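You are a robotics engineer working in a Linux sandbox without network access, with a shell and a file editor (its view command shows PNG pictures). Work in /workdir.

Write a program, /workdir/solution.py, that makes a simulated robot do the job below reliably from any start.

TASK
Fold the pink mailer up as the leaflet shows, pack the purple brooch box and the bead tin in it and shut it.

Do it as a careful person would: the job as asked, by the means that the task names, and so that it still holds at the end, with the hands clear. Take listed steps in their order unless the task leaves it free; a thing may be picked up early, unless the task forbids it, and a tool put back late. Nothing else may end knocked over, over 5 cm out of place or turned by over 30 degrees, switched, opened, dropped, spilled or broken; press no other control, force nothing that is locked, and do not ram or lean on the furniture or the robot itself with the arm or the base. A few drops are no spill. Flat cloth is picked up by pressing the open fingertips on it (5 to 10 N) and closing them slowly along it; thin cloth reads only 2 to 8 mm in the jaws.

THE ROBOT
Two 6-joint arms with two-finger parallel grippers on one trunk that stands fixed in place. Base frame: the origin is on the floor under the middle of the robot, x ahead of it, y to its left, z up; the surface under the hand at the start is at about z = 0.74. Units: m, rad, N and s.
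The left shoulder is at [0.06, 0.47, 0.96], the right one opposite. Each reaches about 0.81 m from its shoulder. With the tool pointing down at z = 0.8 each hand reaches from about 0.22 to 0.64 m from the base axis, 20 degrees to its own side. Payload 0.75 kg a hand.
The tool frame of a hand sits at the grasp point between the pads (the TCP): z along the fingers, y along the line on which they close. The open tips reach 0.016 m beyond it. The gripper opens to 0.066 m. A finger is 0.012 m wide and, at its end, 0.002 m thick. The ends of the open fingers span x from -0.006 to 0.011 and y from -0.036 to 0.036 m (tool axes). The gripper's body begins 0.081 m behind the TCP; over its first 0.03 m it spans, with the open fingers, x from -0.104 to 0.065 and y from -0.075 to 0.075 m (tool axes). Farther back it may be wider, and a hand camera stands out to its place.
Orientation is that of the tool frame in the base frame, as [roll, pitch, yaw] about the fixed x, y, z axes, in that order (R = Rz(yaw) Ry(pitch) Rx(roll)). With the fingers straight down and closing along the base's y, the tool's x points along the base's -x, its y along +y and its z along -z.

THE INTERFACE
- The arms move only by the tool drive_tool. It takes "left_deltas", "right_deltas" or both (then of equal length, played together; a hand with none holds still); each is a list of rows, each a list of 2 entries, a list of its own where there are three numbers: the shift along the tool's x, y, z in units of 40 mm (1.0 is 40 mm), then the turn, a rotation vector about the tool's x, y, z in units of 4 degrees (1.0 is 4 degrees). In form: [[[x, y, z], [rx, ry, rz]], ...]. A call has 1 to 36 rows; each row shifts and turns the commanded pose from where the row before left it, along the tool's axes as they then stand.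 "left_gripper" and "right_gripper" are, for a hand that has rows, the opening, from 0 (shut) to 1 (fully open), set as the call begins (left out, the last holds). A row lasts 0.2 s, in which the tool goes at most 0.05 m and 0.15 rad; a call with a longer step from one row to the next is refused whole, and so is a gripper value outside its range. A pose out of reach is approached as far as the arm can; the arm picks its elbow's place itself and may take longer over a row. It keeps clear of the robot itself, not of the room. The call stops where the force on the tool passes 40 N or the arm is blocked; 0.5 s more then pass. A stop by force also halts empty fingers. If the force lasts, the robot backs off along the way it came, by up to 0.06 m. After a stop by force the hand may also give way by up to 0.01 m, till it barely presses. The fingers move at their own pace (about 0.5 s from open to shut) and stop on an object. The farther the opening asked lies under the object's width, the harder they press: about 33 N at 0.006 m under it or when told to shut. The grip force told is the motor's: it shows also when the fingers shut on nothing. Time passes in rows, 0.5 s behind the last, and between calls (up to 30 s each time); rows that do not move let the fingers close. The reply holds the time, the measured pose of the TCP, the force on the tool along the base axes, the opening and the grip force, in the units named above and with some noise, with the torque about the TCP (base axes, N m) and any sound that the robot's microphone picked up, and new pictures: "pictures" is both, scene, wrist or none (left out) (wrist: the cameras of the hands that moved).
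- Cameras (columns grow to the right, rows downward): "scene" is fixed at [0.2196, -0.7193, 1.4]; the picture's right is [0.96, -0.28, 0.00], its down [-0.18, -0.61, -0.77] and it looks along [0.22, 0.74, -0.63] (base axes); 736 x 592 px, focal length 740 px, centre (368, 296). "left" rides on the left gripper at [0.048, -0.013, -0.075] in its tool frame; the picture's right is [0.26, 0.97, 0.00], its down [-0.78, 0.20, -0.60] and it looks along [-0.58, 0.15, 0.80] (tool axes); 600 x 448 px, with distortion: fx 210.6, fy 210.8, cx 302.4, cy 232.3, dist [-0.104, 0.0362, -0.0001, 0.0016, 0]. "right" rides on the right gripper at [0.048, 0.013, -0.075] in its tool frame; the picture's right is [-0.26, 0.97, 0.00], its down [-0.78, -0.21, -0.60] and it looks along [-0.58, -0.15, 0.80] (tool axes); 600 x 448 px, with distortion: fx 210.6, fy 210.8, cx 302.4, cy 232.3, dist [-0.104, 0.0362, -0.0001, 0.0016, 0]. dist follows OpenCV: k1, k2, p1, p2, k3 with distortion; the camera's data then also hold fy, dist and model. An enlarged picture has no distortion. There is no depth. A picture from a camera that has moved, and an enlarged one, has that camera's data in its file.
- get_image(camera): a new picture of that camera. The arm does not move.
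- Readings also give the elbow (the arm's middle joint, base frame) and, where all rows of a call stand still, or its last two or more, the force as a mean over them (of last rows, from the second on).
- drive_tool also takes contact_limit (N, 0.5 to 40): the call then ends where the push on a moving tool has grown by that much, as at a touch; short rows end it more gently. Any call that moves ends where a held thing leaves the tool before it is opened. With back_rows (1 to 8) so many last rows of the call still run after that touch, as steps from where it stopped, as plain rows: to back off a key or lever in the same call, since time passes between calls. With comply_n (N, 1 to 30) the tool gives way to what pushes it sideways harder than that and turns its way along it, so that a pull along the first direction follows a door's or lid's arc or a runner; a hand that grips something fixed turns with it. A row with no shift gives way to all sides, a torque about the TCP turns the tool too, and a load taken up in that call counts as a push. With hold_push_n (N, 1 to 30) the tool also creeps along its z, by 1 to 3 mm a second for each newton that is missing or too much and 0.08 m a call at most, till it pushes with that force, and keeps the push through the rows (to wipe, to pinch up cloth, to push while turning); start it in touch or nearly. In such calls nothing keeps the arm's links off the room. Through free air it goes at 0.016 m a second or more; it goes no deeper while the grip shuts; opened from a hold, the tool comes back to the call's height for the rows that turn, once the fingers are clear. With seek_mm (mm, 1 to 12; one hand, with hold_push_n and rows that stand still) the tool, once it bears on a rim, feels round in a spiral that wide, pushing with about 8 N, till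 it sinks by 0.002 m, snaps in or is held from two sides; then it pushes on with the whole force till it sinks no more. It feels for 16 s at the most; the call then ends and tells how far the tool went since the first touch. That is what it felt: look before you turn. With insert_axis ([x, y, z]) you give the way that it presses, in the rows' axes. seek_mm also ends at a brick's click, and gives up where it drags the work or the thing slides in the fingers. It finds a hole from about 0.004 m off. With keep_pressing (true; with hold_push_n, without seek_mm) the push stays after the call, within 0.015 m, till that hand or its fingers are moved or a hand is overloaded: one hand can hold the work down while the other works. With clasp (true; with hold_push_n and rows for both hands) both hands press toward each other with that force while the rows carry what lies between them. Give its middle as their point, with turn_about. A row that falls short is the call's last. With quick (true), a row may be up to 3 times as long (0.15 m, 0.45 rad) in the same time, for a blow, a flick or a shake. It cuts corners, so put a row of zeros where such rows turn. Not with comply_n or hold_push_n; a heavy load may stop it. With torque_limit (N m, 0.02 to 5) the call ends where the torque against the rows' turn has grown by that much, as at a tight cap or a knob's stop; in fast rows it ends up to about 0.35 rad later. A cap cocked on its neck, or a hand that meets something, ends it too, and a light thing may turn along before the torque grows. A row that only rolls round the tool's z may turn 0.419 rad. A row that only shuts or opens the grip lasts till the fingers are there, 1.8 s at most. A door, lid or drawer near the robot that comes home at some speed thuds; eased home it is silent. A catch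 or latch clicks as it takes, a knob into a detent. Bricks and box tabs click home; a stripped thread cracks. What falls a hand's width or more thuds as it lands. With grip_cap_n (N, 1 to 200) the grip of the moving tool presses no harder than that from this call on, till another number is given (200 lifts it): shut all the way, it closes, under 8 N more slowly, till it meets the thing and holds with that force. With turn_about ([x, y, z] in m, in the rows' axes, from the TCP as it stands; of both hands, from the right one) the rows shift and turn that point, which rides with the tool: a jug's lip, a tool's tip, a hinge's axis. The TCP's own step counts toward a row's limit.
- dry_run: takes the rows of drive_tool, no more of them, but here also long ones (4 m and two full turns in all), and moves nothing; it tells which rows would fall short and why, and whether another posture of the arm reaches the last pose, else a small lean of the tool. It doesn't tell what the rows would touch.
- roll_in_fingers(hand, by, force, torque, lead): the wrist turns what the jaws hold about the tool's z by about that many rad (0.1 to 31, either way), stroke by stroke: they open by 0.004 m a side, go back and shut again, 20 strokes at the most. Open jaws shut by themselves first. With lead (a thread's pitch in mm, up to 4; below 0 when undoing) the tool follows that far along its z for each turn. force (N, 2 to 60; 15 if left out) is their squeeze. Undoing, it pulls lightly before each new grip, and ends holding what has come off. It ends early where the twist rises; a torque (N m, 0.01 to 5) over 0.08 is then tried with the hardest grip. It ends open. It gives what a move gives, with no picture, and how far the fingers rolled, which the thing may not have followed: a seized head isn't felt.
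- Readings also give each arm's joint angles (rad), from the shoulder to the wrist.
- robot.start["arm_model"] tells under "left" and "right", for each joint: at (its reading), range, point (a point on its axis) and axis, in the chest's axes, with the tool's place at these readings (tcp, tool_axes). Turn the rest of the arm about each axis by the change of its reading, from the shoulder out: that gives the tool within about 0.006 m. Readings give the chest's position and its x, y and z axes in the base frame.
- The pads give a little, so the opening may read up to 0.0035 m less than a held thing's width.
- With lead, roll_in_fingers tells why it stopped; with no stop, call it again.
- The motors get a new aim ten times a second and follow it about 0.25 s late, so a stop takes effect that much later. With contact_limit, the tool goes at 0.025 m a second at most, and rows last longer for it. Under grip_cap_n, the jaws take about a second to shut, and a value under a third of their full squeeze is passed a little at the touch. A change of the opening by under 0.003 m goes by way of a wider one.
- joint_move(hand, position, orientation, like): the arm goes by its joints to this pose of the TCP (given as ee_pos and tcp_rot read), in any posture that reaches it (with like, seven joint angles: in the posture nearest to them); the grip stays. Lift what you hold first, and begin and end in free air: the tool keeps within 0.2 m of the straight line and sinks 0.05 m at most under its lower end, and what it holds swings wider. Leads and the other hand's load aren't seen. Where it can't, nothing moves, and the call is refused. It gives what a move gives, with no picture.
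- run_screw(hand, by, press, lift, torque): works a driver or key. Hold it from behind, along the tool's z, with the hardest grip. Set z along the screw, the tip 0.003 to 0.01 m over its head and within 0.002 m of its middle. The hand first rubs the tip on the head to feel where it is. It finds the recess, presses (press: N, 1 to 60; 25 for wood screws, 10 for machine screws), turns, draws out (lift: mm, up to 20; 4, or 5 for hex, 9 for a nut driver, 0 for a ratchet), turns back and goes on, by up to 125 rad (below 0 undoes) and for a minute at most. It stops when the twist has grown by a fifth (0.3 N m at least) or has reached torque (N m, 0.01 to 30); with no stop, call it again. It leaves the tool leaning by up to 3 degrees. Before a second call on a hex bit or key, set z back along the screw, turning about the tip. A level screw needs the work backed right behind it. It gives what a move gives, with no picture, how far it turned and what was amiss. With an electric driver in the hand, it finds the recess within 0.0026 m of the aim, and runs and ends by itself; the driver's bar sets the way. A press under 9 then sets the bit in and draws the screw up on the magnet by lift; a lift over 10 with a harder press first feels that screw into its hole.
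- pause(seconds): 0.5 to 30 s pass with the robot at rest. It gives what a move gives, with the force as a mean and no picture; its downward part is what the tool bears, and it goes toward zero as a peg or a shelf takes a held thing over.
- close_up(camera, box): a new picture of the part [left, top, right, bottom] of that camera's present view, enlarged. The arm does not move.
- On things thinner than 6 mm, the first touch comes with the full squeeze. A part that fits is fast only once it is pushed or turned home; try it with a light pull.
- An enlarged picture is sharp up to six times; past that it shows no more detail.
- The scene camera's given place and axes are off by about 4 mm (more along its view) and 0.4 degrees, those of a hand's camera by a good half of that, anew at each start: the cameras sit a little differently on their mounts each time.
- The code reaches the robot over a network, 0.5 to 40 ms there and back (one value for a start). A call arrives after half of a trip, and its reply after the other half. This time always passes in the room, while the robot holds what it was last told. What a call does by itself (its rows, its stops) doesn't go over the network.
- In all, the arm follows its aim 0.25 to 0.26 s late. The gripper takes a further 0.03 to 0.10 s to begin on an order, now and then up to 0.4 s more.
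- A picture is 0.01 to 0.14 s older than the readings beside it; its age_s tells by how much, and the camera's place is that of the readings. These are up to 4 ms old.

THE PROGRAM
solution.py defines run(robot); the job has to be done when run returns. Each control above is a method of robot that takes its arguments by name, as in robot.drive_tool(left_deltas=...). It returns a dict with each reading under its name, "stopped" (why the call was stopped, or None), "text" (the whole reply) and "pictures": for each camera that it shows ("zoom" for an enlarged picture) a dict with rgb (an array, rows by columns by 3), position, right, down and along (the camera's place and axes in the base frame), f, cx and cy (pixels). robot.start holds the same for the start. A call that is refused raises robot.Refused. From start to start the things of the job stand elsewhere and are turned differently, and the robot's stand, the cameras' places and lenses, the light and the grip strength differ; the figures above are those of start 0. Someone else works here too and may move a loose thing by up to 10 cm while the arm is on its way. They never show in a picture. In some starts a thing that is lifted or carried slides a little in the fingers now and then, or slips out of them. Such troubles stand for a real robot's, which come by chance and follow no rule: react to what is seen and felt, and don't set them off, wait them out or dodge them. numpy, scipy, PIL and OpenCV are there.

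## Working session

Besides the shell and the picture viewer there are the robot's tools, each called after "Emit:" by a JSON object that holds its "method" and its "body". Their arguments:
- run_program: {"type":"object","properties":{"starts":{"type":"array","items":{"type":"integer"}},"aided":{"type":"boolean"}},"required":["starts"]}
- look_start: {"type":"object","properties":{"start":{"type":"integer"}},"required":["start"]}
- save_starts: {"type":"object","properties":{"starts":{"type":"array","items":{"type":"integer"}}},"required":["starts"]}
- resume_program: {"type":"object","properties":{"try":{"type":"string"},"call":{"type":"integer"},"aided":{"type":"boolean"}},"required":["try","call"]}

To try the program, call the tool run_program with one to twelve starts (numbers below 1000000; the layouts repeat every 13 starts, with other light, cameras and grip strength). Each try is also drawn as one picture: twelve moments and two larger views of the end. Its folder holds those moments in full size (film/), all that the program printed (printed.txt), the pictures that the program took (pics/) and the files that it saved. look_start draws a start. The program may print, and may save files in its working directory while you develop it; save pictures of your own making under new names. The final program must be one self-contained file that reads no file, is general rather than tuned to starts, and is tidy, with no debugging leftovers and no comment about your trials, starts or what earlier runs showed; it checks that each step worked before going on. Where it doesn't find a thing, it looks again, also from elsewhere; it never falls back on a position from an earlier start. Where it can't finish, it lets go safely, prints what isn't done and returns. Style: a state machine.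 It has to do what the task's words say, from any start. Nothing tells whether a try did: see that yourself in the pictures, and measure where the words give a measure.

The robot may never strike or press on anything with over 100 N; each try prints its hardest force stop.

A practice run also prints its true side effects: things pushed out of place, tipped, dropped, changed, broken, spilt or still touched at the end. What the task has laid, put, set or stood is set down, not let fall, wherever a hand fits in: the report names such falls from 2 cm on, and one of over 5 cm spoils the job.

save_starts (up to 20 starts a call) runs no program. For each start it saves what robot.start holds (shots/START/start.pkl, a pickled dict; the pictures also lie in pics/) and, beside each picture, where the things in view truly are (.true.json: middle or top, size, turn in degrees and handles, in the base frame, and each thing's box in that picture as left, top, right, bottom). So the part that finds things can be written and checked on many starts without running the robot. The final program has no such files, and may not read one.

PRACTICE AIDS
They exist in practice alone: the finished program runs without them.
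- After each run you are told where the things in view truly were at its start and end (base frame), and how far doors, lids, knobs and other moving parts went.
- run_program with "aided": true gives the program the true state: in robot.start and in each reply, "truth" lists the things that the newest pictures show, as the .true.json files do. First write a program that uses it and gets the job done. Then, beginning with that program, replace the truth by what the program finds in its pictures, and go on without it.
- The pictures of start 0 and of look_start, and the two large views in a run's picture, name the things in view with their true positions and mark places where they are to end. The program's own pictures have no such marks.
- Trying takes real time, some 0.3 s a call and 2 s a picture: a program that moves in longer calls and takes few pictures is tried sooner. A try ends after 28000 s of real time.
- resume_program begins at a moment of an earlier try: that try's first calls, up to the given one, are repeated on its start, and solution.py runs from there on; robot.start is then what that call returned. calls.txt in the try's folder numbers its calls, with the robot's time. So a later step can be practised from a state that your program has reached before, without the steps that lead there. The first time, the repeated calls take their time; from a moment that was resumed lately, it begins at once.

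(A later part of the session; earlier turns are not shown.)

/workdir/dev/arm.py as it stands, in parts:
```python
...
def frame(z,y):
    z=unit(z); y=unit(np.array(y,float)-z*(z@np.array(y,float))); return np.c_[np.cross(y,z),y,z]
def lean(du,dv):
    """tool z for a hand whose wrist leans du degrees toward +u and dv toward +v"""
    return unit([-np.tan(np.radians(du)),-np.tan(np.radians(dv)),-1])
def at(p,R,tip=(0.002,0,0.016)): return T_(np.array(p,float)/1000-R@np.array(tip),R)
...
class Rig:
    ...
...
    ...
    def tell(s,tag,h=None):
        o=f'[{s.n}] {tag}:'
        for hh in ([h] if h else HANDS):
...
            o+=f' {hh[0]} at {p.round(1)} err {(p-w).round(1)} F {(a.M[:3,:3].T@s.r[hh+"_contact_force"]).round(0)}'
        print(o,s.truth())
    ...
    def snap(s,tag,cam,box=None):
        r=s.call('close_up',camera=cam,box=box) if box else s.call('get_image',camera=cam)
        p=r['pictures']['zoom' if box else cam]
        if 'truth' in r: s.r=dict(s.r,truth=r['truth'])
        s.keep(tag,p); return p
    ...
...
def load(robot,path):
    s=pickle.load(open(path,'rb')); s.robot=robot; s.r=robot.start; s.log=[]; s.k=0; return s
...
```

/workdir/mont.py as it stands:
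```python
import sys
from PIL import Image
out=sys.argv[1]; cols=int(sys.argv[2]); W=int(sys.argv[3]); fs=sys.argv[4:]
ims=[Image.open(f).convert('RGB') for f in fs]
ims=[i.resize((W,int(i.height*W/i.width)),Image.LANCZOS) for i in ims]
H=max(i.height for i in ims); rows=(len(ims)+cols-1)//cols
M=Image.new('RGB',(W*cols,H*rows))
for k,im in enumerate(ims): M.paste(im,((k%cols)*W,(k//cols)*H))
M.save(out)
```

```bash
cd /workdir; ls; ls runs dev; cat dev/kin.py dev/arm.py; cat solution.py
```

```text
dev
mont.py
pics
runs
shots
solution.py
start0
tab.py
v
dev:
__pycache__
a1.py
a2.py
a3.py
a4.py
a5.py
a6.py
a7.py
a8.py
arm.py
blank.py
cal11.pkl
kin.py

runs:
002_start0
003_start11
004_start11
005_start11
006_start11
007_start11
008_start11
009_start11
010_start11
import numpy as np
from scipy.spatial.transform import Rotation as Ro
np.set_printoptions(precision=4, suppress=True, linewidth=200)
def Rx(a): return Ro.from_euler('x',a,degrees=True).as_matrix()
def Ry(a): return Ro.from_euler('y',a,degrees=True).as_matrix()
def Rz(a): return Ro.from_euler('z',a,degrees=True).as_matrix()
def T_(p=(0,0,0),R=np.eye(3)):
    T=np.eye(4); T[:3,:3]=R; T[:3,3]=p; return T
D=np.diag([-1.,1,-1])
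def rod(a,t):
    K=np.array([[0,-a[2],a[1]],[a[2],0,-a[0]],[-a[1],a[0],0]])
    return np.eye(3)+np.sin(t)*K+(1-np.cos(t))*K@K
J6=[0,1,3,4,5,6]
class Chain:
    def __init__(s,m,chest=(0,0,0.96)):
        s.at=np.array(m['at'])[J6]; s.rng=np.array(m['range'])[J6]
        s.pt=np.array(m['point'])[J6]+chest; ax=np.array(m['axis'])[J6]; s.ax=ax/np.linalg.norm(ax,axis=1)[:,None]
        u,_,vt=np.linalg.svd(np.array(m['tool_axes']).T)
        s.T0=T_(np.array(m['tcp'])+chest,u@vt)
    def fk(s,q,jac=False):
        R=np.eye(3); t=np.zeros(3); P=[];A=[]
        for i in range(6):
            P.append(R@s.pt[i]+t); A.append(R@s.ax[i])
            Ri=rod(s.ax[i],q[i]-s.at[i]); t=t+R@(s.pt[i]-Ri@s.pt[i]); R=R@Ri
        T=T_(t,R)@s.T0
        if not jac: return T
        P=np.array(P);A=np.array(A)
        return T,np.vstack([np.cross(A,T[:3,3]-P).T,A.T]),P
    def ik(s,T,q,it=30):
        q=np.array(q,float)
        for _ in range(it):
            F,J,_=s.fk(q,True)
            e=np.r_[T[:3,3]-F[:3,3],Ro.from_matrix(T[:3,:3]@F[:3,:3].T).as_rotvec()]
            if np.abs(e).max()<1e-6: break
            dq=np.linalg.solve(J.T@J+1e-6*np.eye(6),J.T@e); q+=dq*min(1,0.4/np.abs(dq).max())
        return q,np.abs(e).max()
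def pose(r,h): return T_(r[h+'_ee_pos'], Ro.from_euler('xyz', r[h+'_tcp_rot']).as_matrix())
def lerp(A,B,t):
    rv=Ro.from_matrix(A[:3,:3].T@B[:3,:3]).as_rotvec()
    return T_(A[:3,3]+(B[:3,3]-A[:3,3])*t, A[:3,:3]@Ro.from_rotvec(rv*t).as_matrix())
def dist(A,B): return np.linalg.norm(A[:3,3]-B[:3,3]), Ro.from_matrix(A[:3,:3].T@B[:3,:3]).magnitude()
def row(A,B):
    d=np.linalg.inv(A)@B
    return [(d[:3,3]/0.04).tolist(),(Ro.from_matrix(d[:3,:3]).as_rotvec()/np.radians(4)).tolist()]
import pickle, time, cv2
from kin import *
HANDS=('left','right')
KP=np.array([70,280,250,78,45,12.])
def unit(v): v=np.array(v,float); return v/np.linalg.norm(v)
def frame(z,y):
    z=unit(z); y=unit(np.array(y,float)-z*(z@np.array(y,float))); return np.c_[np.cross(y,z),y,z]
def lean(du,dv):
    """tool z for a hand whose wrist leans du degrees toward +u and dv toward +v"""
    return unit([-np.tan(np.radians(du)),-np.tan(np.radians(dv)),-1])
def at(p,R,tip=(0.002,0,0.016)): return T_(np.array(p,float)/1000-R@np.array(tip),R)
class Arm:
    def __init__(s,name,start):
        s.name=name; s.chain=Chain(start['arm_model'][name]); s.cmd=pose(start,name)
        s.off=np.zeros(6); s.M=np.eye(4); s.dir=np.zeros(6)
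        s.q=s.chain.ik(s.cmd,np.array(start[name+'_joint angles'])[J6])[0]   # wanted joints, as read
        s.push=np.zeros(3); s.tip=np.array([0.002,0,0.016])
    def want(s): return np.linalg.inv(s.M)@s.chain.fk(s.q+s.off)
    def joints(s,r): return s.chain.ik(pose(r,s.name),np.array(r[s.name+'_joint angles'])[J6])[0]
    def where(s,r): return np.linalg.inv(s.M)@s.chain.fk(s.joints(r)+s.off)
    def solve(s,T,q=None):
        q,e=s.chain.ik(s.M@T,(s.q if q is None else q)+s.off)
        if e>1e-4 or np.any(q<s.chain.rng[:,0]) or np.any(q>s.chain.rng[:,1]): raise ValueError(f'{s.name} out of reach {np.degrees(q).round(0)} {e:.4f}')
        return q-s.off
    def step(s,q,F):
        s.dir=np.clip(s.dir+(q-s.q)/np.radians(0.15),-1,1); s.q=q
        load=np.sin(q[1]+0.2)
        mid=np.array([0,-0.05-0.6*load,0.1,0,-0.15,0]); half=np.array([0.08,0.5+0.7*load,0.35,0.1,0.2,0.15])
        T,J,_=s.chain.fk(q,True); F=s.M[:3,:3]@F; tau=J.T@np.r_[F,np.cross(T[:3,:3]@s.tip,F)]
        return s.chain.fk(q+np.radians(mid+half*s.dir)+tau/KP)
class Rig:
    def __init__(s,robot):
        s.robot=robot; s.r=robot.start; s.arms={h:Arm(h,robot.start) for h in HANDS}; s.n=0; s.log=[]; s.k=0
    def __getstate__(s): return {k:v for k,v in s.__dict__.items() if k not in('robot','r','log')}
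    def call(s,name,**kw):
        s.n+=1; return getattr(s.robot,name)(**kw)
    def move(s,mm=12,deg=6,joint=False,pic='none',grip={},hold=0,extra={},push={},**paths):
        paths={h:([p] if isinstance(p,np.ndarray) else p) for h,p in paths.items()}
        Q={h:[] for h in paths}
        for i in range(max(len(p) for p in paths.values())):
            seg={}
            for h,p in paths.items():
                a=s.arms[h]; q0=Q[h][-1] if Q[h] else a.q
                seg[h]=(np.linalg.inv(a.M)@a.chain.fk(q0+a.off),p[min(i,len(p)-1)],q0)
            n=int(max(max(np.ceil(dist(A,B)[0]*1000/mm-1e-3),np.ceil(np.degrees(dist(A,B)[1])/deg-1e-3),1) for A,B,_ in seg.values()))
            for h,(A,B,q) in seg.items():
                for k in range(1,n+1):
                    q=s.arms[h].solve(lerp(A,B,k/n),q); Q[h].append(q)
        return s.play(Q,pic,grip,hold,extra,push)
    def goto(s,pic='none',grip={},**targets):
        qs={h:(s.arms[h].solve(T,np.radians([40,25,90,20,60,0])) if T.shape==(4,4) else T) for h,T in targets.items()}
        n=1
        while True:
            P={h:[s.arms[h].q+(q-s.arms[h].q)*k/n for k in range(n+1)] for h,q in qs.items()}
            F={h:[s.arms[h].chain.fk(q) for q in P[h]] for h in P}
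            if all(dist(a,b)[0]<0.03 and dist(a,b)[1]<0.11 for h in F for a,b in zip(F[h],F[h][1:])): break
            n=int(n*1.3)+1
        return s.play({h:P[h][1:] for h in P},pic,grip,0,{})
    def play(s,Q,pic,grip,hold,extra,push={}):
        rows={}
        for h in Q:
            a=s.arms[h]; rows[h]=[]
            F0=a.push; a.push=np.array(push.get(h,F0),float)
            for k,q in enumerate(Q[h]+[Q[h][-1]]*hold):
                T=a.step(q,F0+(a.push-F0)*min(1,(k+1)/min(3,len(Q[h])+hold))); rows[h].append(row(a.cmd,T)); a.cmd=T
        n=len(next(iter(rows.values())))
        for i in range(0,n,36):
            kw={h+'_deltas':rows[h][i:i+36] for h in rows}; kw.update({h+'_gripper':g for h,g in grip.items()})
            s.r=s.call('drive_tool',pictures=pic if i+36>=n else 'none',**kw,**extra)
            if s.r['stopped']:
                print('STOPPED',s.r['stopped'])
                for h in rows:
                    a=s.arms[h]; a.cmd=pose(s.r,h); a.q=a.joints(s.r); a.dir=np.zeros(6); a.push=np.zeros(3)
                break
        for l in s.r['text'].split('\n'):
            if not any(k in l for k in('clock','_ee_pos','tcp_rot','force','torque:','width','joint','elbow','chest','truth','stops so far')) and l.strip(): print('   >>',l[:200])
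        s.log.append((s.n,{h:(a.q,a.dir,a.cmd,pose(s.r,h),s.r[h+'_contact_force'],s.r[h+'_torque']) for h,a in s.arms.items()}))
        return s.r
    def tell(s,tag,h=None):
        o=f'[{s.n}] {tag}:'
        for hh in ([h] if h else HANDS):
            a=s.arms[hh]; t=np.r_[a.tip,1]; p=(a.where(s.r)@t)[:3]*1000; w=(a.want()@t)[:3]*1000
            o+=f' {hh[0]} at {p.round(1)} err {(p-w).round(1)} F {(a.M[:3,:3].T@s.r[hh+"_contact_force"]).round(0)}'
        print(o,s.truth())
    def truth(s):
        o=''
        for t in s.r.get('truth',[]):
            if 'now' in t and abs(t['now'])>0.5: o+=f" {''.join(w[0] for w in t['name'].split()[2:])}={t['now']:.0f}"
            if t['name']=='pink mailer': o+=f" M={t['centre']},{t['yaw']},{t.get('tilt')}"
        return o
    def snap(s,tag,cam,box=None):
        r=s.call('close_up',camera=cam,box=box) if box else s.call('get_image',camera=cam)
        p=r['pictures']['zoom' if box else cam]
        if 'truth' in r: s.r=dict(s.r,truth=r['truth'])
        s.keep(tag,p); return p
    def keep(s,tag,p):
        im=p['rgb'][...,::-1].copy(); cv2.putText(im,f'{s.n} {tag}',(5,22),0,0.7,(0,255,255),2); s.k+=1
        cv2.imwrite(f's{s.k:03d}.png',im)
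    def save(s,name): pickle.dump(s,open(name+'.pkl','wb')); print('SAVED',name,'call',s.n); pickle.dump(s.log,open('log.pkl','wb'))
def load(robot,path):
    s=pickle.load(open(path,'rb')); s.robot=robot; s.r=robot.start; s.log=[]; s.k=0; return s
def rig11(robot):
    g=Rig(robot)
    for h,off,xy in(('left',[0.45,-0.12,-0.28,0.37,-1.33,-0.89],[-3.4,1.0]),('right',[0.21,-0.13,0.25,-0.78,-0.46,1.22],[-1.7,-0.9])):
        g.arms[h].off=np.radians(off); g.arms[h].M=T_([0.304-xy[0]/1000,-xy[1]/1000,0.74],Rz(-87.7))
    return g
import sys
sys.path.insert(0,'/workdir/dev')
from arm import *
def run(robot):
    g=load(robot,'/workdir/runs/008_start11/a.pkl'); h='left'
    a=g.arms[h]; n=np.array([-1,0,0.])
    def W(): print('      width',g.r['left_width'],'grip',g.r['left_gripper_force'],'clock',g.r['clock'])
    for tag,e,v,cap,H in (('side',227,1,3,(10,25,45,65)),('ear',154.5,86,3,(10,20,30,40)),('wing',141,197,2,(10,25,40))):
        R=frame(lean(-8,0),n); a.tip=(0.002,0.033,0.016); P=lambda u,z: at([-u,v,z],R,a.tip)
        g.move(left=[P(e+5,100),P(e+4,8)],grip={h:1}); g.move(mm=3,left=P(e+4,0.7)); g.tell(tag+' down',h)
        g.move(left=P(e+4,0.7),grip={h:0},hold=2,extra=dict(grip_cap_n=cap)); g.snap('closed',h); g.tell('closed',h); W()
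        for z in H:
            g.move(mm=3,left=P(e+4,z),push={h:-2*n}); g.snap(str(z),h); g.tell('up',h); W()
        g.move(left=P(e+4,z),push={h:0*n},grip={h:1},hold=2,extra=dict(grip_cap_n=200)); g.snap('off',h); g.tell('off',h)
        g.move(left=[P(e+14,z),P(e+14,100)]); g.snap('off',h); g.tell('off',h)
    g.save('b')
```

```bash
cd /workdir; cat dev/blank.py; cat runs/010_start11/printed.txt | head -150; ls runs/010_start11
```

```text
import cv2
from kin import *
from scipy.optimize import least_squares
from scipy.ndimage import map_coordinates, gaussian_filter1d
TH=0.0028
half=[(0,296.3),(61,296.3),(69,295),(76,290),(81,283),(83,274.5),(82.6,241.8),(87.3,241.8),(87.3,234.6),(139.2,217),(139.3,175.5),(130.5,161.2),(122,147.8),(113.4,138),(104.6,130.8),(96,126.3),None,
(94.8,119.8),(128,117.7),(152.6,104.3),(152.6,68.6),None,(159.4,58.7),(166,58.3),(225.3,55.4),(225.3,45),None,(225.3,20),(225.3,-20),None,(225.3,-45),(225.3,-55.4),(166,-58.3),(159.4,-58.7),None,
(152.6,-68.6),(152.6,-103.8),(128,-117.3),(94.8,-119.4),None,(94.8,-121.8),(11,-121.8),None]
def outline(step=4):
    P=[];N=[]
    for a,b in zip(half,half[1:]):
        if a is None or b is None: continue
        a=np.array(a,float);b=np.array(b,float);L=np.linalg.norm(b-a)
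        if L<6: continue
        n=max(1,int((L-2)/step)); d=(b-a)/L
        for t in (np.arange(n)+.5)/n:
            for s in (1,-1):
                p=a+d*(1+t*(L-2)); P.append([s*p[0],p[1],TH*1000]); N.append([s*-d[1],d[0],0])
    return np.array(P)/1000,np.array(N,float)
OP,ON=outline()
def camT(p): return T_(p['position'],np.c_[p['right'],p['down'],p['along']])
def proj(p,Tc,X):
    d=(X-Tc[:3,3])@Tc[:3,:3]; z=np.maximum(d[...,2],1e-3); x=d[...,0]/z; y=d[...,1]/z
    if 'dist' in p:
        k1,k2,p1,p2,k3=p['dist']; r2=np.minimum(x*x+y*y,6); g=1+r2*(k1+r2*(k2+r2*k3))
        x,y=x*g+2*p1*x*y+p2*(r2+2*x*x),y*g+p1*(r2+2*y*y)+2*p2*x*y
    return np.stack([p['cx']+p['f']*x,p['cy']+p.get('fy',p['f'])*y],-1)
def pinkness(rgb):
    f=cv2.GaussianBlur(rgb.astype('f4'),(0,0),0.6)
    return (0.55*f[...,0]+0.7*f[...,2]-1.25*f[...,1])/(f.mean(-1)+25)
def delta(T,x):
    return T_(T[:3,3]+x[:3],Ro.from_rotvec(x[3:]).as_matrix()@T[:3,:3])
def edges(p,Tc,rng,F):
    uv=proj(p,Tc,OP); uv2=proj(p,Tc,OP+0.001*ON); tg=proj(p,Tc,OP+0.001*np.cross(ON,[0,0,1]))-uv
    n=np.c_[tg[:,1],-tg[:,0]]; n/=np.linalg.norm(n,axis=1)[:,None]+1e-9; n*=np.sign(((uv2-uv)*n).sum(1))[:,None]
    s=np.arange(-rng-3,rng+3.01,0.5); S=uv[:,None]+s[None,:,None]*n[:,None]
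    H,W=F.shape
    prof=map_coordinates(F,[S[...,1]-.5,S[...,0]-.5],order=1,mode='nearest')
    lum=map_coordinates(p['rgb'].mean(-1),[S[...,1]-.5,S[...,0]-.5],order=1,mode='nearest')
    g=-gaussian_filter1d(prof,1.5,axis=1,order=1)
    g[:,:6]=0; g[:,-6:]=0
    k=g.argmax(1); i=np.arange(len(k)); k=np.clip(k,6,len(s)-7)
    off=s[k]+0.5*0.5*(g[i,k-1]-g[i,k+1])/np.minimum(g[i,k-1]-2*g[i,k]+g[i,k+1],-1e-9)
    E=uv+off[:,None]*n
    ok=(prof[i,k-6]>0.12)&(prof[i,k+6]<0.06)&(lum[i,k+6]>0.4*lum[i,k-6])&(E.min(1)>4)&(E[:,0]<W-4)&(E[:,1]<H-4)&(((OP-Tc[:3,3])@Tc[:3,2])>0.02)&(np.abs(off)<rng)
    return OP[ok],E[ok],n[ok]
def fit(p,Tc,ranges=(25,18,12,8,5,3,3)):
    F=pinkness(p['rgb'])
    for rng in ranges:
        X,E,n=edges(p,Tc,rng,F)
        if len(X)<10: return Tc,0,9,None
        f=lambda x: np.r_[((proj(p,delta(Tc,x),X)-E)*n).sum(1),x[:3]*rng*20,x[3:]*rng*2]
        o=least_squares(f,np.zeros(6),loss='cauchy',f_scale=max(0.4,rng/6),x_scale=[.01]*3+[.03]*3); Tc=delta(Tc,o.x)
    r=o.fun[:-6]
    return Tc,int((np.abs(r)<1).sum()),np.median(np.abs(r)),(X,E,n)
[5] side down: l at [-230.     0.9    1.7] err [ 1.  -0.1  1. ] F [1. 2. 4.]  M=[0.306, 0.002, 0.741],-88.0,0
[7] closed: l at [-235.5    0.9    0. ] err [-4.5 -0.1 -0.7] F [-5. -1.  6.]  M=[0.306, 0.002, 0.741],-88.0,0
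      width 0.049 grip 1.8 clock 19.3
[9] up: l at [-236.9    0.7    9.2] err [-5.9 -0.3 -0.8] F [-3.  3. -9.]  M=[0.306, 0.002, 0.741],-88.0,0 liw=2 lwt=2 low=2
      width 0.0451 grip 4.0 clock 21.2
[11] up: l at [-234.2    1.2   26.1] err [-3.2  0.2  1.1] F [-5. -2. -9.]  M=[0.306, 0.002, 0.741],-88.0,0 liw=6 lwt=7 low=6
      width 0.0447 grip 2.4 clock 22.7
[13] up: l at [-225.5    1.6   48.5] err [5.5 0.6 3.5] F [ 2.  2. -6.]  M=[0.306, 0.002, 0.741],-88.0,0
      width 0.0219 grip 0.0 clock 24.9
[15] up: l at [-226.7    1.3   68.1] err [4.3 0.3 3.1] F [ 1. -0. -8.]  M=[0.306, 0.002, 0.741],-88.0,0
      width 0.0003 grip 16.7 clock 26.9
[17] off: l at [-228.3    2.    69.4] err [2.7 1.  4.4] F [ 5.  4. -7.]  M=[0.306, 0.002, 0.741],-88.0,0
[19] off: l at [-240.2    0.9  101.1] err [ 0.8 -0.1  1.1] F [ 2.  1. -7.]  M=[0.306, 0.002, 0.741],-88.0,0
[21] ear down: l at [-160.6   85.     1.5] err [-2.1 -1.   0.8] F [-4. -2.  9.]  M=[0.306, 0.002, 0.741],-88.0,0
[23] closed: l at [-162.5   85.4    1.2] err [-4.  -0.6  0.5] F [-9. -7. 13.]  M=[0.306, 0.002, 0.741],-88.0,0
      width 0.0604 grip 2.9 clock 40.5
[25] up: l at [-156.    83.6   11.5] err [ 2.5 -2.4  1.5] F [ 0.  0. -7.]  M=[0.306, 0.002, 0.741],-88.0,0
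      width 0.0465 grip 0.0 clock 41.9
[27] up: l at [-154.8   84.3   22.5] err [ 3.7 -1.7  2.5] F [ 4.  4. -7.]  M=[0.306, 0.002, 0.741],-88.0,0
      width 0.0256 grip 0.1 clock 43.3
[29] up: l at [-153.2   84.3   33.8] err [ 5.3 -1.7  3.8] F [ 3.  3. -7.]  M=[0.306, 0.002, 0.741],-88.0,0
      width 0.0004 grip 11.9 clock 44.7
[31] up: l at [-152.3   85.    44.7] err [ 6.2 -1.   4.7] F [ 2.  3. -7.]  M=[0.306, 0.002, 0.741],-88.0,0
      width 0.0004 grip 11.5 clock 46.1
[33] off: l at [-156.6   86.4   45.2] err [1.9 0.4 5.2] F [-0. -1. -5.]  M=[0.306, 0.002, 0.741],-88.0,0
[35] off: l at [-169.2   84.8   99.2] err [-0.7 -1.2 -0.8] F [ 0.  1. -7.]  M=[0.306, 0.002, 0.741],-88.0,0
[37] wing down: l at [-144.2  197.1    1.8] err [0.8 0.1 1.1] F [ 5.  8. 10.]  M=[0.306, 0.002, 0.741],-88.0,0
[39] closed: l at [-148.2  197.6    0.9] err [-3.2  0.6  0.2] F [ 1.  1. 11.]  M=[0.306, 0.002, 0.741],-88.0,0
      width 0.0537 grip 1.7 clock 60.1
[41] up: l at [-138.   192.    12.7] err [ 7.  -5.   2.7] F [ 8. 11. -6.]  M=[0.306, 0.002, 0.741],-88.0,0
      width 0.0369 grip 0.2 clock 61.7
[43] up: l at [-137.   193.    28.3] err [ 8.  -4.   3.3] F [ 7.  8. -7.]  M=[0.306, 0.002, 0.741],-88.0,0
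      width 0.0102 grip 0.1 clock 63.6
[45] up: l at [-136.4  193.6   42.5] err [ 8.6 -3.4  2.5] F [ 5.  6. -7.]  M=[0.306, 0.002, 0.741],-88.0,0
      width 0.0003 grip 15.8 clock 65.1
[47] off: l at [-142.9  197.4   43.4] err [2.1 0.4 3.4] F [ 3.  4. -5.]  M=[0.306, 0.002, 0.741],-88.0,0
[49] off: l at [-156.   195.6   99.8] err [-1.  -1.4 -0.2] F [ 1.  2. -7.]  M=[0.306, 0.002, 0.741],-88.0,0
SAVED b call 49
b.pkl
calls.txt
film
film.png
log.pkl
pics
printed.txt
s001.png
s002.png
s003.png
s004.png
s005.png
s006.png
s007.png
s008.png
s009.png
s010.png
s011.png
s012.png
s013.png
s014.png
s015.png
s016.png
s017.png
s018.png
s019.png
s020.png
solution.py
```

```bash
cd /workdir; python3 mont.py v/m10.png 3 600 runs/010_start11/s00[1-6].png; ls start0/pics pics; cat shots/0/pics/*scene*.true.json | head -c 5000
```

```text
pics:

start0/pics:
000_left.json
000_left.png
000_right.json
000_right.png
000_scene.json
000_scene.png
{"time_s": 0.0, "things": [{"name": "pink mailer", "centre": [0.333, 0.057, 0.741], "size": [0.196, 0.123, 0.003], "yaw": -123.0, "tilt": 0, "foot_top_z": [0.74, 0.743], "box": [212, 255, 350, 362]}, {"name": "purple brooch box", "centre": [0.285, 0.367, 0.749], "size": [0.075, 0.054, 0.018], "yaw": 43.0, "tilt": 0, "foot_top_z": [0.74, 0.758], "box": [192, 172, 247, 209]}, {"name": "pink mailer inside", "top": [0.337, 0.055, 0.743], "size": [0.152, 0.096], "yaw": -123.0}, {"name": "bead tin", "centre": [0.316, -0.266, 0.748], "size": [0.062, 0.046, 0.017], "yaw": -38.0, "tilt": 0, "foot_top_z": [0.74, 0.757], "box": [295, 465, 364, 524]}, {"name": "pink mailer right back ear", "centre": [0.343, -0.095, 0.741], "handles": [[0.328, -0.111, 0.741]], "moves": "turns", "axis": [-0.84, 0.54, 0.0], "pivot": [0.36, -0.073, 0.741], "now": 0.0, "shut_open":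 [90.0, 0.0], "box": [290, 359, 347, 400]}, {"name": "pink mailer left inner wall", "centre": [0.44, 0.222, 0.741], "handles": [[0.452, 0.241, 0.741]], "moves": "turns", "axis": [0.84, -0.54, 0.0], "pivot": [0.424, 0.197, 0.741], "now": 0.0, "shut_open": [90.0, 0.0], "box": [290, 212, 371, 243]}, {"name": "pink mailer left wall top", "centre": [0.422, 0.194, 0.741], "moves": "turns", "axis": [0.84, -0.54, 0.0], "pivot": [0.42, 0.191, 0.741], "now": 0.0, "shut_open": [90.0, 0.0], "box": [288, 231, 362, 246]}, {"name": "pink mailer right outer wall", "centre": [0.263, -0.051, 0.741], "moves": "turns", "axis": [-0.84, 0.54, 0.0], "pivot": [0.28, -0.025, 0.741], "now": 0.0, "shut_open": [90.0, 0.0], "box": [190, 341, 302, 397]}, {"name": "pink mailer right wall top", "centre": [0.245, -0.079, 0.741], "moves": "turns", "axis": [-0.84, 0.54, 0.0], "pivot": [0.247, -0.076, 0.741], "now": 0.0, "shut_open": [90.0, 0.0], "box": [191, 374, 282, 399]}, {"name": "pink mailer left outer wall", "centre": [0.404, 0.166, 0.741], "moves": "turns", "axis": [0.84, -0.54, 0.0], "pivot": [0.387, 0.14, 0.741], "now": 0.0, "shut_open": [90.0, 0.0], "box": [271, 232, 363, 270]}, {"name": "pink mailer right lid wing", "centre": [0.428, -0.135, 0.741], "handles": [[0.427, -0.16, 0.741]], "moves": "turns", "axis": [-0.84, 0.54, 0.0], "pivot": [0.438, -0.114, 0.741], "now": 0.0, "shut_open": [90.0, 0.0], "box": [352, 365, 439, 412]}, {"name": "pink mailer back wall", "centre": [0.411, 0.007, 0.741], "moves": "turns", "axis": [-0.54, -0.84, 0.0], "pivot": [0.385, 0.024, 0.741], "now": -0.0, "shut_open": [90.0, 0.0], "box": [303, 271, 390, 370]}, {"name": "pink mailer right inner wall", "centre": [0.227, -0.107, 0.741], "handles": [[0.215, -0.126, 0.741]], "moves": "turns", "axis": [-0.84, 0.54, 0.0],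 "pivot": [0.243, -0.082, 0.741], "now": 0.0, "shut_open": [90.0, 0.0], "box": [177, 378, 280, 436]}, {"name": "pink mailer left front ear", "centre": [0.324, 0.209, 0.741], "handles": [[0.339, 0.226, 0.741]], "moves": "turns", "axis": [0.84, -0.54, 0.0], "pivot": [0.307, 0.187, 0.741], "now": -0.0, "shut_open": [90.0, 0.0], "box": [235, 230, 282, 256]}, {"name": "pink mailer lid", "centre": [0.487, -0.042, 0.741], "moves": "turns", "axis": [-0.54, -0.84, 0.0], "pivot": [0.436, -0.009, 0.741], "now": -0.0, "shut_open": [90.0, 0.0], "box": [351, 282, 472, 386]}, {"name": "pink mailer right front ear", "centre": [0.191, 0.004, 0.741], "handles": [[0.182, -0.017, 0.741]], "moves": "turns", "axis": [-0.84, 0.54, 0.0], "pivot": [0.204, 0.028, 0.741], "now": -0.0, "shut_open": [90.0, 0.0], "box": [170, 331, 212, 370]}]}
```

View /workdir/v/m10.png

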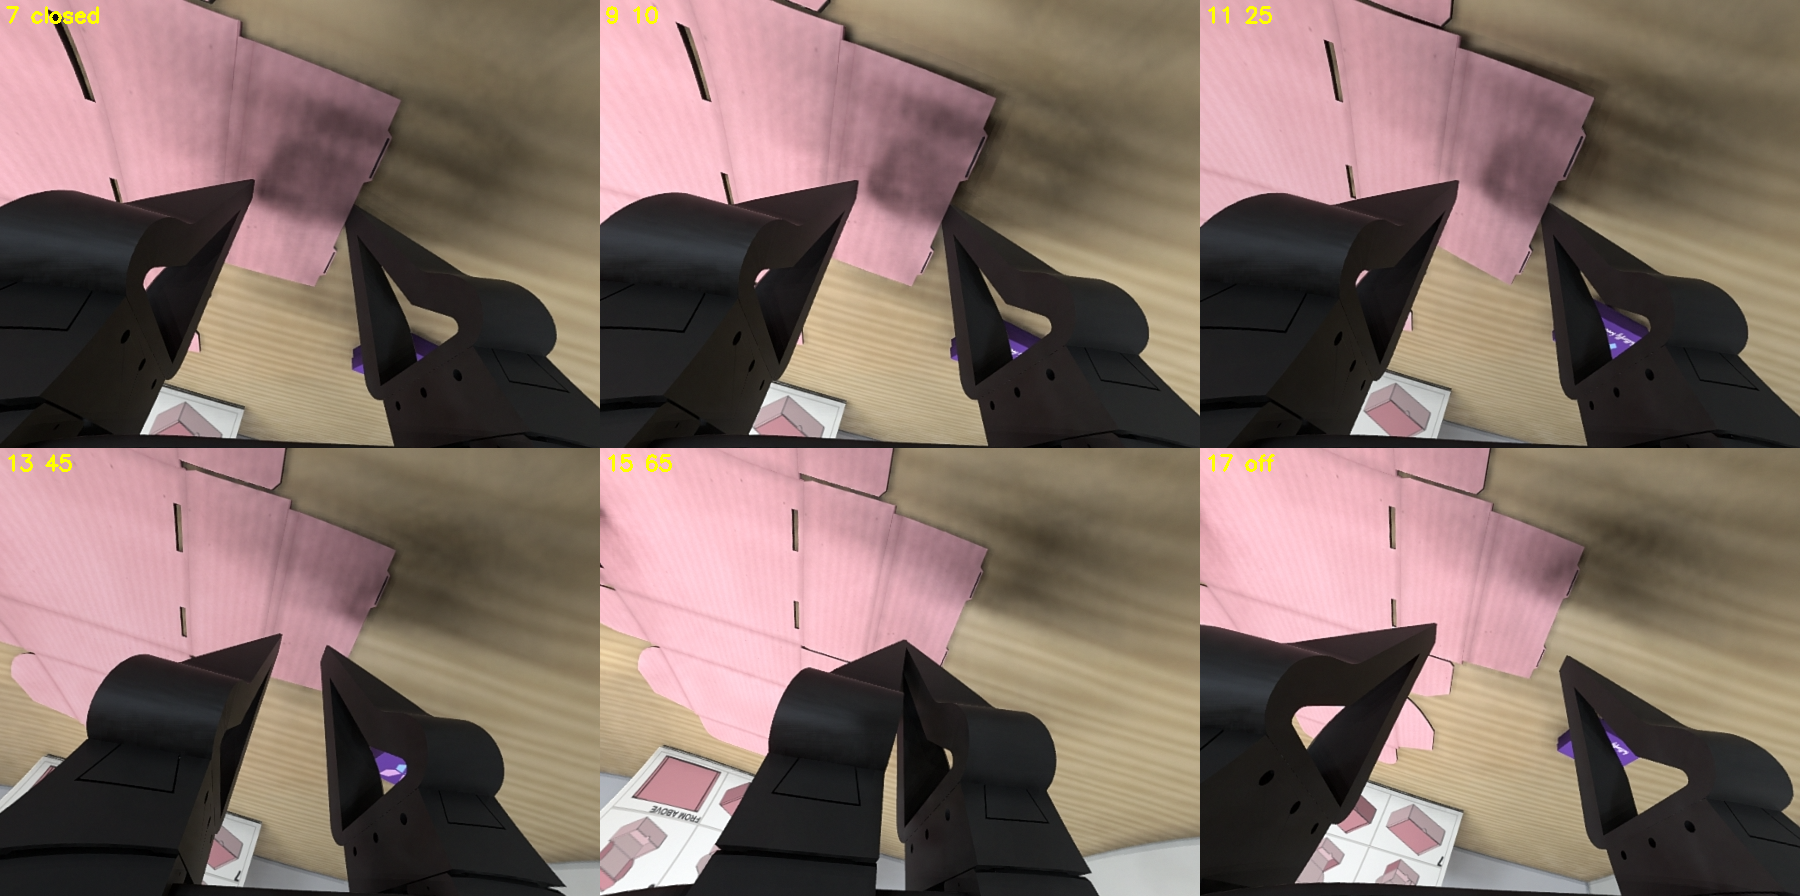

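View /workdir/start0/pics/000_scene.png

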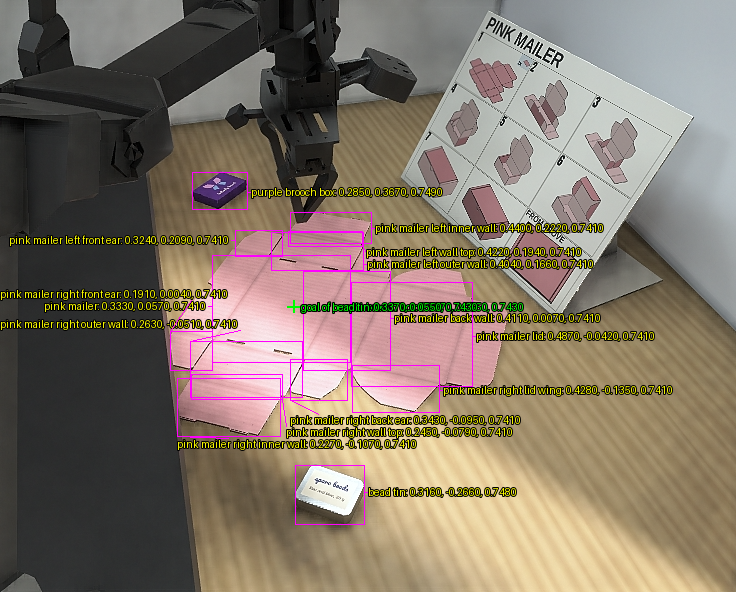

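```bash
cd /workdir; cat > solution.py <<'EOF'
import sys
sys.path.insert(0,'/workdir/dev')
from arm import *
def run(robot):
    g=load(robot,'/workdir/runs/008_start11/a.pkl'); h='left'
    a=g.arms[h]; n=np.array([-1,0,0.]); up=np.array([0,0,1.])
    print(g.arms['right'].push)
    for tag,hinge,L,v,F in (('ear',97,57.6,88,10),('wing',88.5,52.8,198,10)):
        R=frame(lean(-7,0),n); a.tip=(0.002,0.033,0.016)
        P=lambda r,th,dz=0: at([-(hinge+r*np.cos(np.radians(th))),v,r*np.sin(np.radians(th))+dz],R,a.tip)
        g.move(left=[P(L+4,0,100),P(L+3,0,8)],grip={h:1}); g.move(mm=3,left=P(L+3,0,1.2)); g.tell(tag+' down',h)
        g.move(left=P(L,0,1.2),push={h:-F*n},hold=3); g.snap('pushed',h); g.tell('pushed')
        t0=0
        for th in (8,20,35,50,65):
            d=n*np.cos(np.radians(th))+up*np.sin(np.radians(th))
            g.move(mm=3,left=[P(L,t,1.2) for t in np.linspace(t0,th,4)[1:]],push={h:-F*d}); g.snap(str(th),h); g.tell('up',h); t0=th
        g.move(left=P(L+12,th),push={h:0*n},hold=2); g.snap('off',h); g.tell('off',h)
        g.move(left=[P(L+14,th,50)]); g.snap('off',h); g.tell('off',h)
        g.save(tag)
EOF
```

```text
(no output)
```

Emit:
{"method": "resume_program", "body": {"try": "008_start11", "call": 3, "aided": true}}

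```text
start 11: the program ran to its end; ended at 43 s after 36 calls; force stops 0; side effects: order box is still touched; picture: runs/011_start11/film.png
truly, at the start (base frame, m): pink mailer middle [0.304, 0.0, 0.741], turned -88.0 degrees; purple brooch box middle [0.402, 0.331, 0.749], turned -103.0 degrees; pink mailer inside top [0.308, 0.001, 0.743], turned -88.0 degrees; bead tin middle [0.474, -0.226, 0.748], turned 56.0 degrees; pink mailer right outer wall middle [0.31, -0.128, 0.741], turned to 0.0 degrees (shut 90.0, open 0.0); pink mailer right wall top middle [0.311, -0.162, 0.741], turned to 0.0 degrees (shut 90.0, open 0.0); pink mailer right back ear middle [0.4, -0.118, 0.741], turned to 0.0 degrees (shut 90.0, open 0.0); pink mailer right inner wall middle [0.313, -0.196, 0.741], turned to 0.0 degrees (shut 90.0, open 0.0); pink mailer right front ear middle [0.219, -0.126, 0.741], turned to -0.0 degrees (shut 90.0, open 0.0); pink mailer left back ear middle [0.39, 0.126, 0.741], turned to 0.0 degrees (shut 90.0, open 0.0); pink mailer left inner wall middle [0.296, 0.196, 0.741], turned to 0.0 degrees (shut 90.0, open 0.0); pink mailer left wall top middle [0.297, 0.163, 0.741], turned to 0.0 degrees (shut 90.0, open 0.0); pink mailer back wall middle [0.397, 0.004, 0.741], turned to -0.0 degrees (shut 90.0, open 0.0); pink mailer left outer wall middle [0.299, 0.129, 0.741], turned to 0.0 degrees (shut 90.0, open 0.0); pink mailer right lid wing middle [0.493, -0.101, 0.741], turned to 0.0 degrees (shut 90.0, open 0.0); pink mailer front wall middle [0.213, -0.004, 0.741], turned to 0.0 degrees (shut 90.0, open 0.0)
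truly, at the end (base frame, m): pink mailer middle [0.312, 0.001, 0.741], turned -91.0 degrees; purple brooch box middle [0.402, 0.331, 0.749], turned -103.0 degrees; pink mailer inside top [0.316, 0.001, 0.743], turned -91.0 degrees; bead tin middle [0.474, -0.226, 0.748], turned 56.0 degrees; pink mailer right outer wall middle [0.31, -0.128, 0.742], turned to 0.0 degrees (shut 90.0, open 0.0); pink mailer right wall top middle [0.309, -0.162, 0.742], turned to -0.0 degrees (shut 90.0, open 0.0); pink mailer right back ear middle [0.401, -0.122, 0.742], turned to 0.0 degrees (shut 90.0, open 0.0); pink mailer right front ear middle [0.219, -0.12, 0.742], turned to 0.0 degrees (shut 90.0, open 0.0); pink mailer back wall middle [0.404, 0.0, 0.742], turned to 0.0 degrees (shut 90.0, open 0.0); pink mailer front wall middle [0.22, 0.003, 0.742], turned to 0.0 degrees (shut 90.0, open 0.0); pink mailer right inner wall middle [0.309, -0.195, 0.742], turned to -0.0 degrees (shut 90.0, open 0.0); pink mailer left lid wing middle [0.497, 0.108, 0.742], turned to 0.2 degrees (shut 90.0, open 0.0); pink mailer lid middle [0.494, -0.001, 0.742], turned to -0.1 degrees (shut 90.0, open 0.0); pink mailer left back ear middle [0.404, 0.122, 0.744], turned to 6.0 degrees (shut 90.0, open 0.0); pink mailer tuck flap middle [0.581, -0.003, 0.742], turned to 0.0 degrees (shut 90.0, open 0.0); pink mailer right lid wing middle [0.494, -0.111, 0.742], turned to 0.0 degrees (shut 90.0, open 0.0)
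truly, parts that move: pink mailer right outer wall turns from 90 (shut) to 0 (open) degrees: 0 at the start, 0 to 0 on the way, 0 at the end; pink mailer right wall top turns from 90 (shut) to 0 (open) degrees: 0 at the start, 0 to 0 on the way, -0 at the end; pink mailer right back ear turns from 90 (shut) to 0 (open) degrees: 0 at the start, 0 to 0 on the way, 0 at the end; pink mailer right inner wall turns from 90 (shut) to 0 (open) degrees: 0 at the start, 0 to 0 on the way, -0 at the end; pink mailer right front ear turns from 90 (shut) to 0 (open) degrees: -0 at the start, -0 to -0 on the way, 0 at the end; pink mailer left back ear turns from 90 (shut) to 0 (open) degrees: 0 at the start, 0 to 23.9 on the way, 6 at the end; pink mailer left inner wall turns from 90 (shut) to 0 (open) degrees: 0 at the start, 0 to 0 on the way, -0 at the end; pink mailer left wall top turns from 90 (shut) to 0 (open) degrees: 0 at the start, 0 to 0 on the way, -0 at the end
[  0.   0. -18.]
[5] ear down: l at [-157.2   87.2    1.2] err [ 0.4 -0.8 -0. ] F [2. 3. 6.]  M=[0.306, 0.002, 0.741],-88.0,0
[7] pushed: l at [-151.2   90.3    1.4] err [3.4 2.3 0.2] F [-16.  -5.   6.] r at [60.3  2.2  5.4] err [ 0.3  2.2 -0.6] F [ 6. -4. 25.]  M=[0.307, 0.002, 0.741],-88.0,0
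[9] up: l at [-149.6   93.2    9.7] err [4.5 5.2 0.5] F [-6.  4. -6.]  M=[0.309, 0.001, 0.741],-89.0,0 lbe=8
[11] up: l at [-144.6   94.4   24.7] err [6.5 6.4 3.8] F [-6.  3. -6.]  M=[0.309, 0.001, 0.741],-90.0,0 lbe=24
[13] up: l at [-125.5   78.7   34.2] err [18.6 -9.3 -0. ] F [ 1.  2. -7.]  M=[0.309, 0.001, 0.741],-90.0,0 lbe=6
[15] up: l at [-119.7   80.7   45.6] err [14.3 -7.3  0.2] F [-5. -4. -2.]  M=[0.309, 0.001, 0.741],-90.0,0 lbe=6
[17] up: l at [-115.2   80.7   45.4] err [ 6.2 -7.3 -8. ] F [-9. -7.  1.]  M=[0.309, 0.001, 0.741],-90.0,0 lbe=6
[19] off: l at [-125.1   87.3   64.5] err [ 1.4 -0.7  1.4] F [ 8.  7. -5.]  M=[0.309, 0.001, 0.741],-90.0,0 lbe=6
[21] off: l at [-127.1   87.6  115.6] err [ 0.1 -0.4  0.8] F [ 1.  1. -7.]  M=[0.309, 0.001, 0.741],-90.0,0 lbe=6
SAVED ear call 21
[23] wing down: l at [-146.3  196.8    1.8] err [-2.  -1.2  0.6] F [-7. -9. 10.]  M=[0.309, 0.001, 0.741],-90.0,0 lbe=6
[25] pushed: l at [-128.4  196.1    2.7] err [12.9 -1.9  1.5] F [-16. -10.   4.] r at [60.8  3.4  5.7] err [ 0.8  3.4 -0.3] F [ 5. -3. 25.]  M=[0.311, 0.001, 0.741],-90.0,0 lbe=6
[27] up: l at [-102.8  180.4   14.3] err [ 37.9 -17.6   5.8] F [ 7.  7. -7.]  M=[0.311, 0.001, 0.741],-91.0,0 lbe=6
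[29] up: l at [-104.8  179.8   21. ] err [ 33.3 -18.2   1.8] F [ 3.  3. -7.]  M=[0.312, 0.001, 0.741],-91.0,0 lbe=6
[31] up: l at [-106.3  181.1   29.2] err [ 25.4 -16.9  -2.3] F [ 0.  1. -6.]  M=[0.312, 0.001, 0.741],-91.0,0 lbe=6
[33] up: l at [-103.8  183.3   31.2] err [ 18.6 -14.7 -10.5] F [-12. -13.   1.]  M=[0.312, 0.001, 0.741],-91.0,0 lbe=6
[35] up: l at [-99.9 185.8  35.2] err [ 10.9 -12.2 -13.8] F [-14. -14.   2.]  M=[0.312, 0.001, 0.741],-91.0,0 lbe=6
[37] off: l at [-115.1  198.    59.6] err [ 0.8 -0.   0.9] F [12. 15. -4.]  M=[0.312, 0.001, 0.741],-91.0,0 lbe=6
[39] off: l at [-114.5  199.2  111.8] err [2.3 1.2 1.3] F [ 2.  2. -7.]  M=[0.312, 0.001, 0.741],-91.0,0 lbe=6
SAVED wing call 39
```

```bash
cd /workdir; python3 mont.py v/m11.png 3 600 runs/011_start11/s00[1-4].png runs/011_start11/s009.png runs/011_start11/s010.png
```

```text
(no output)
```

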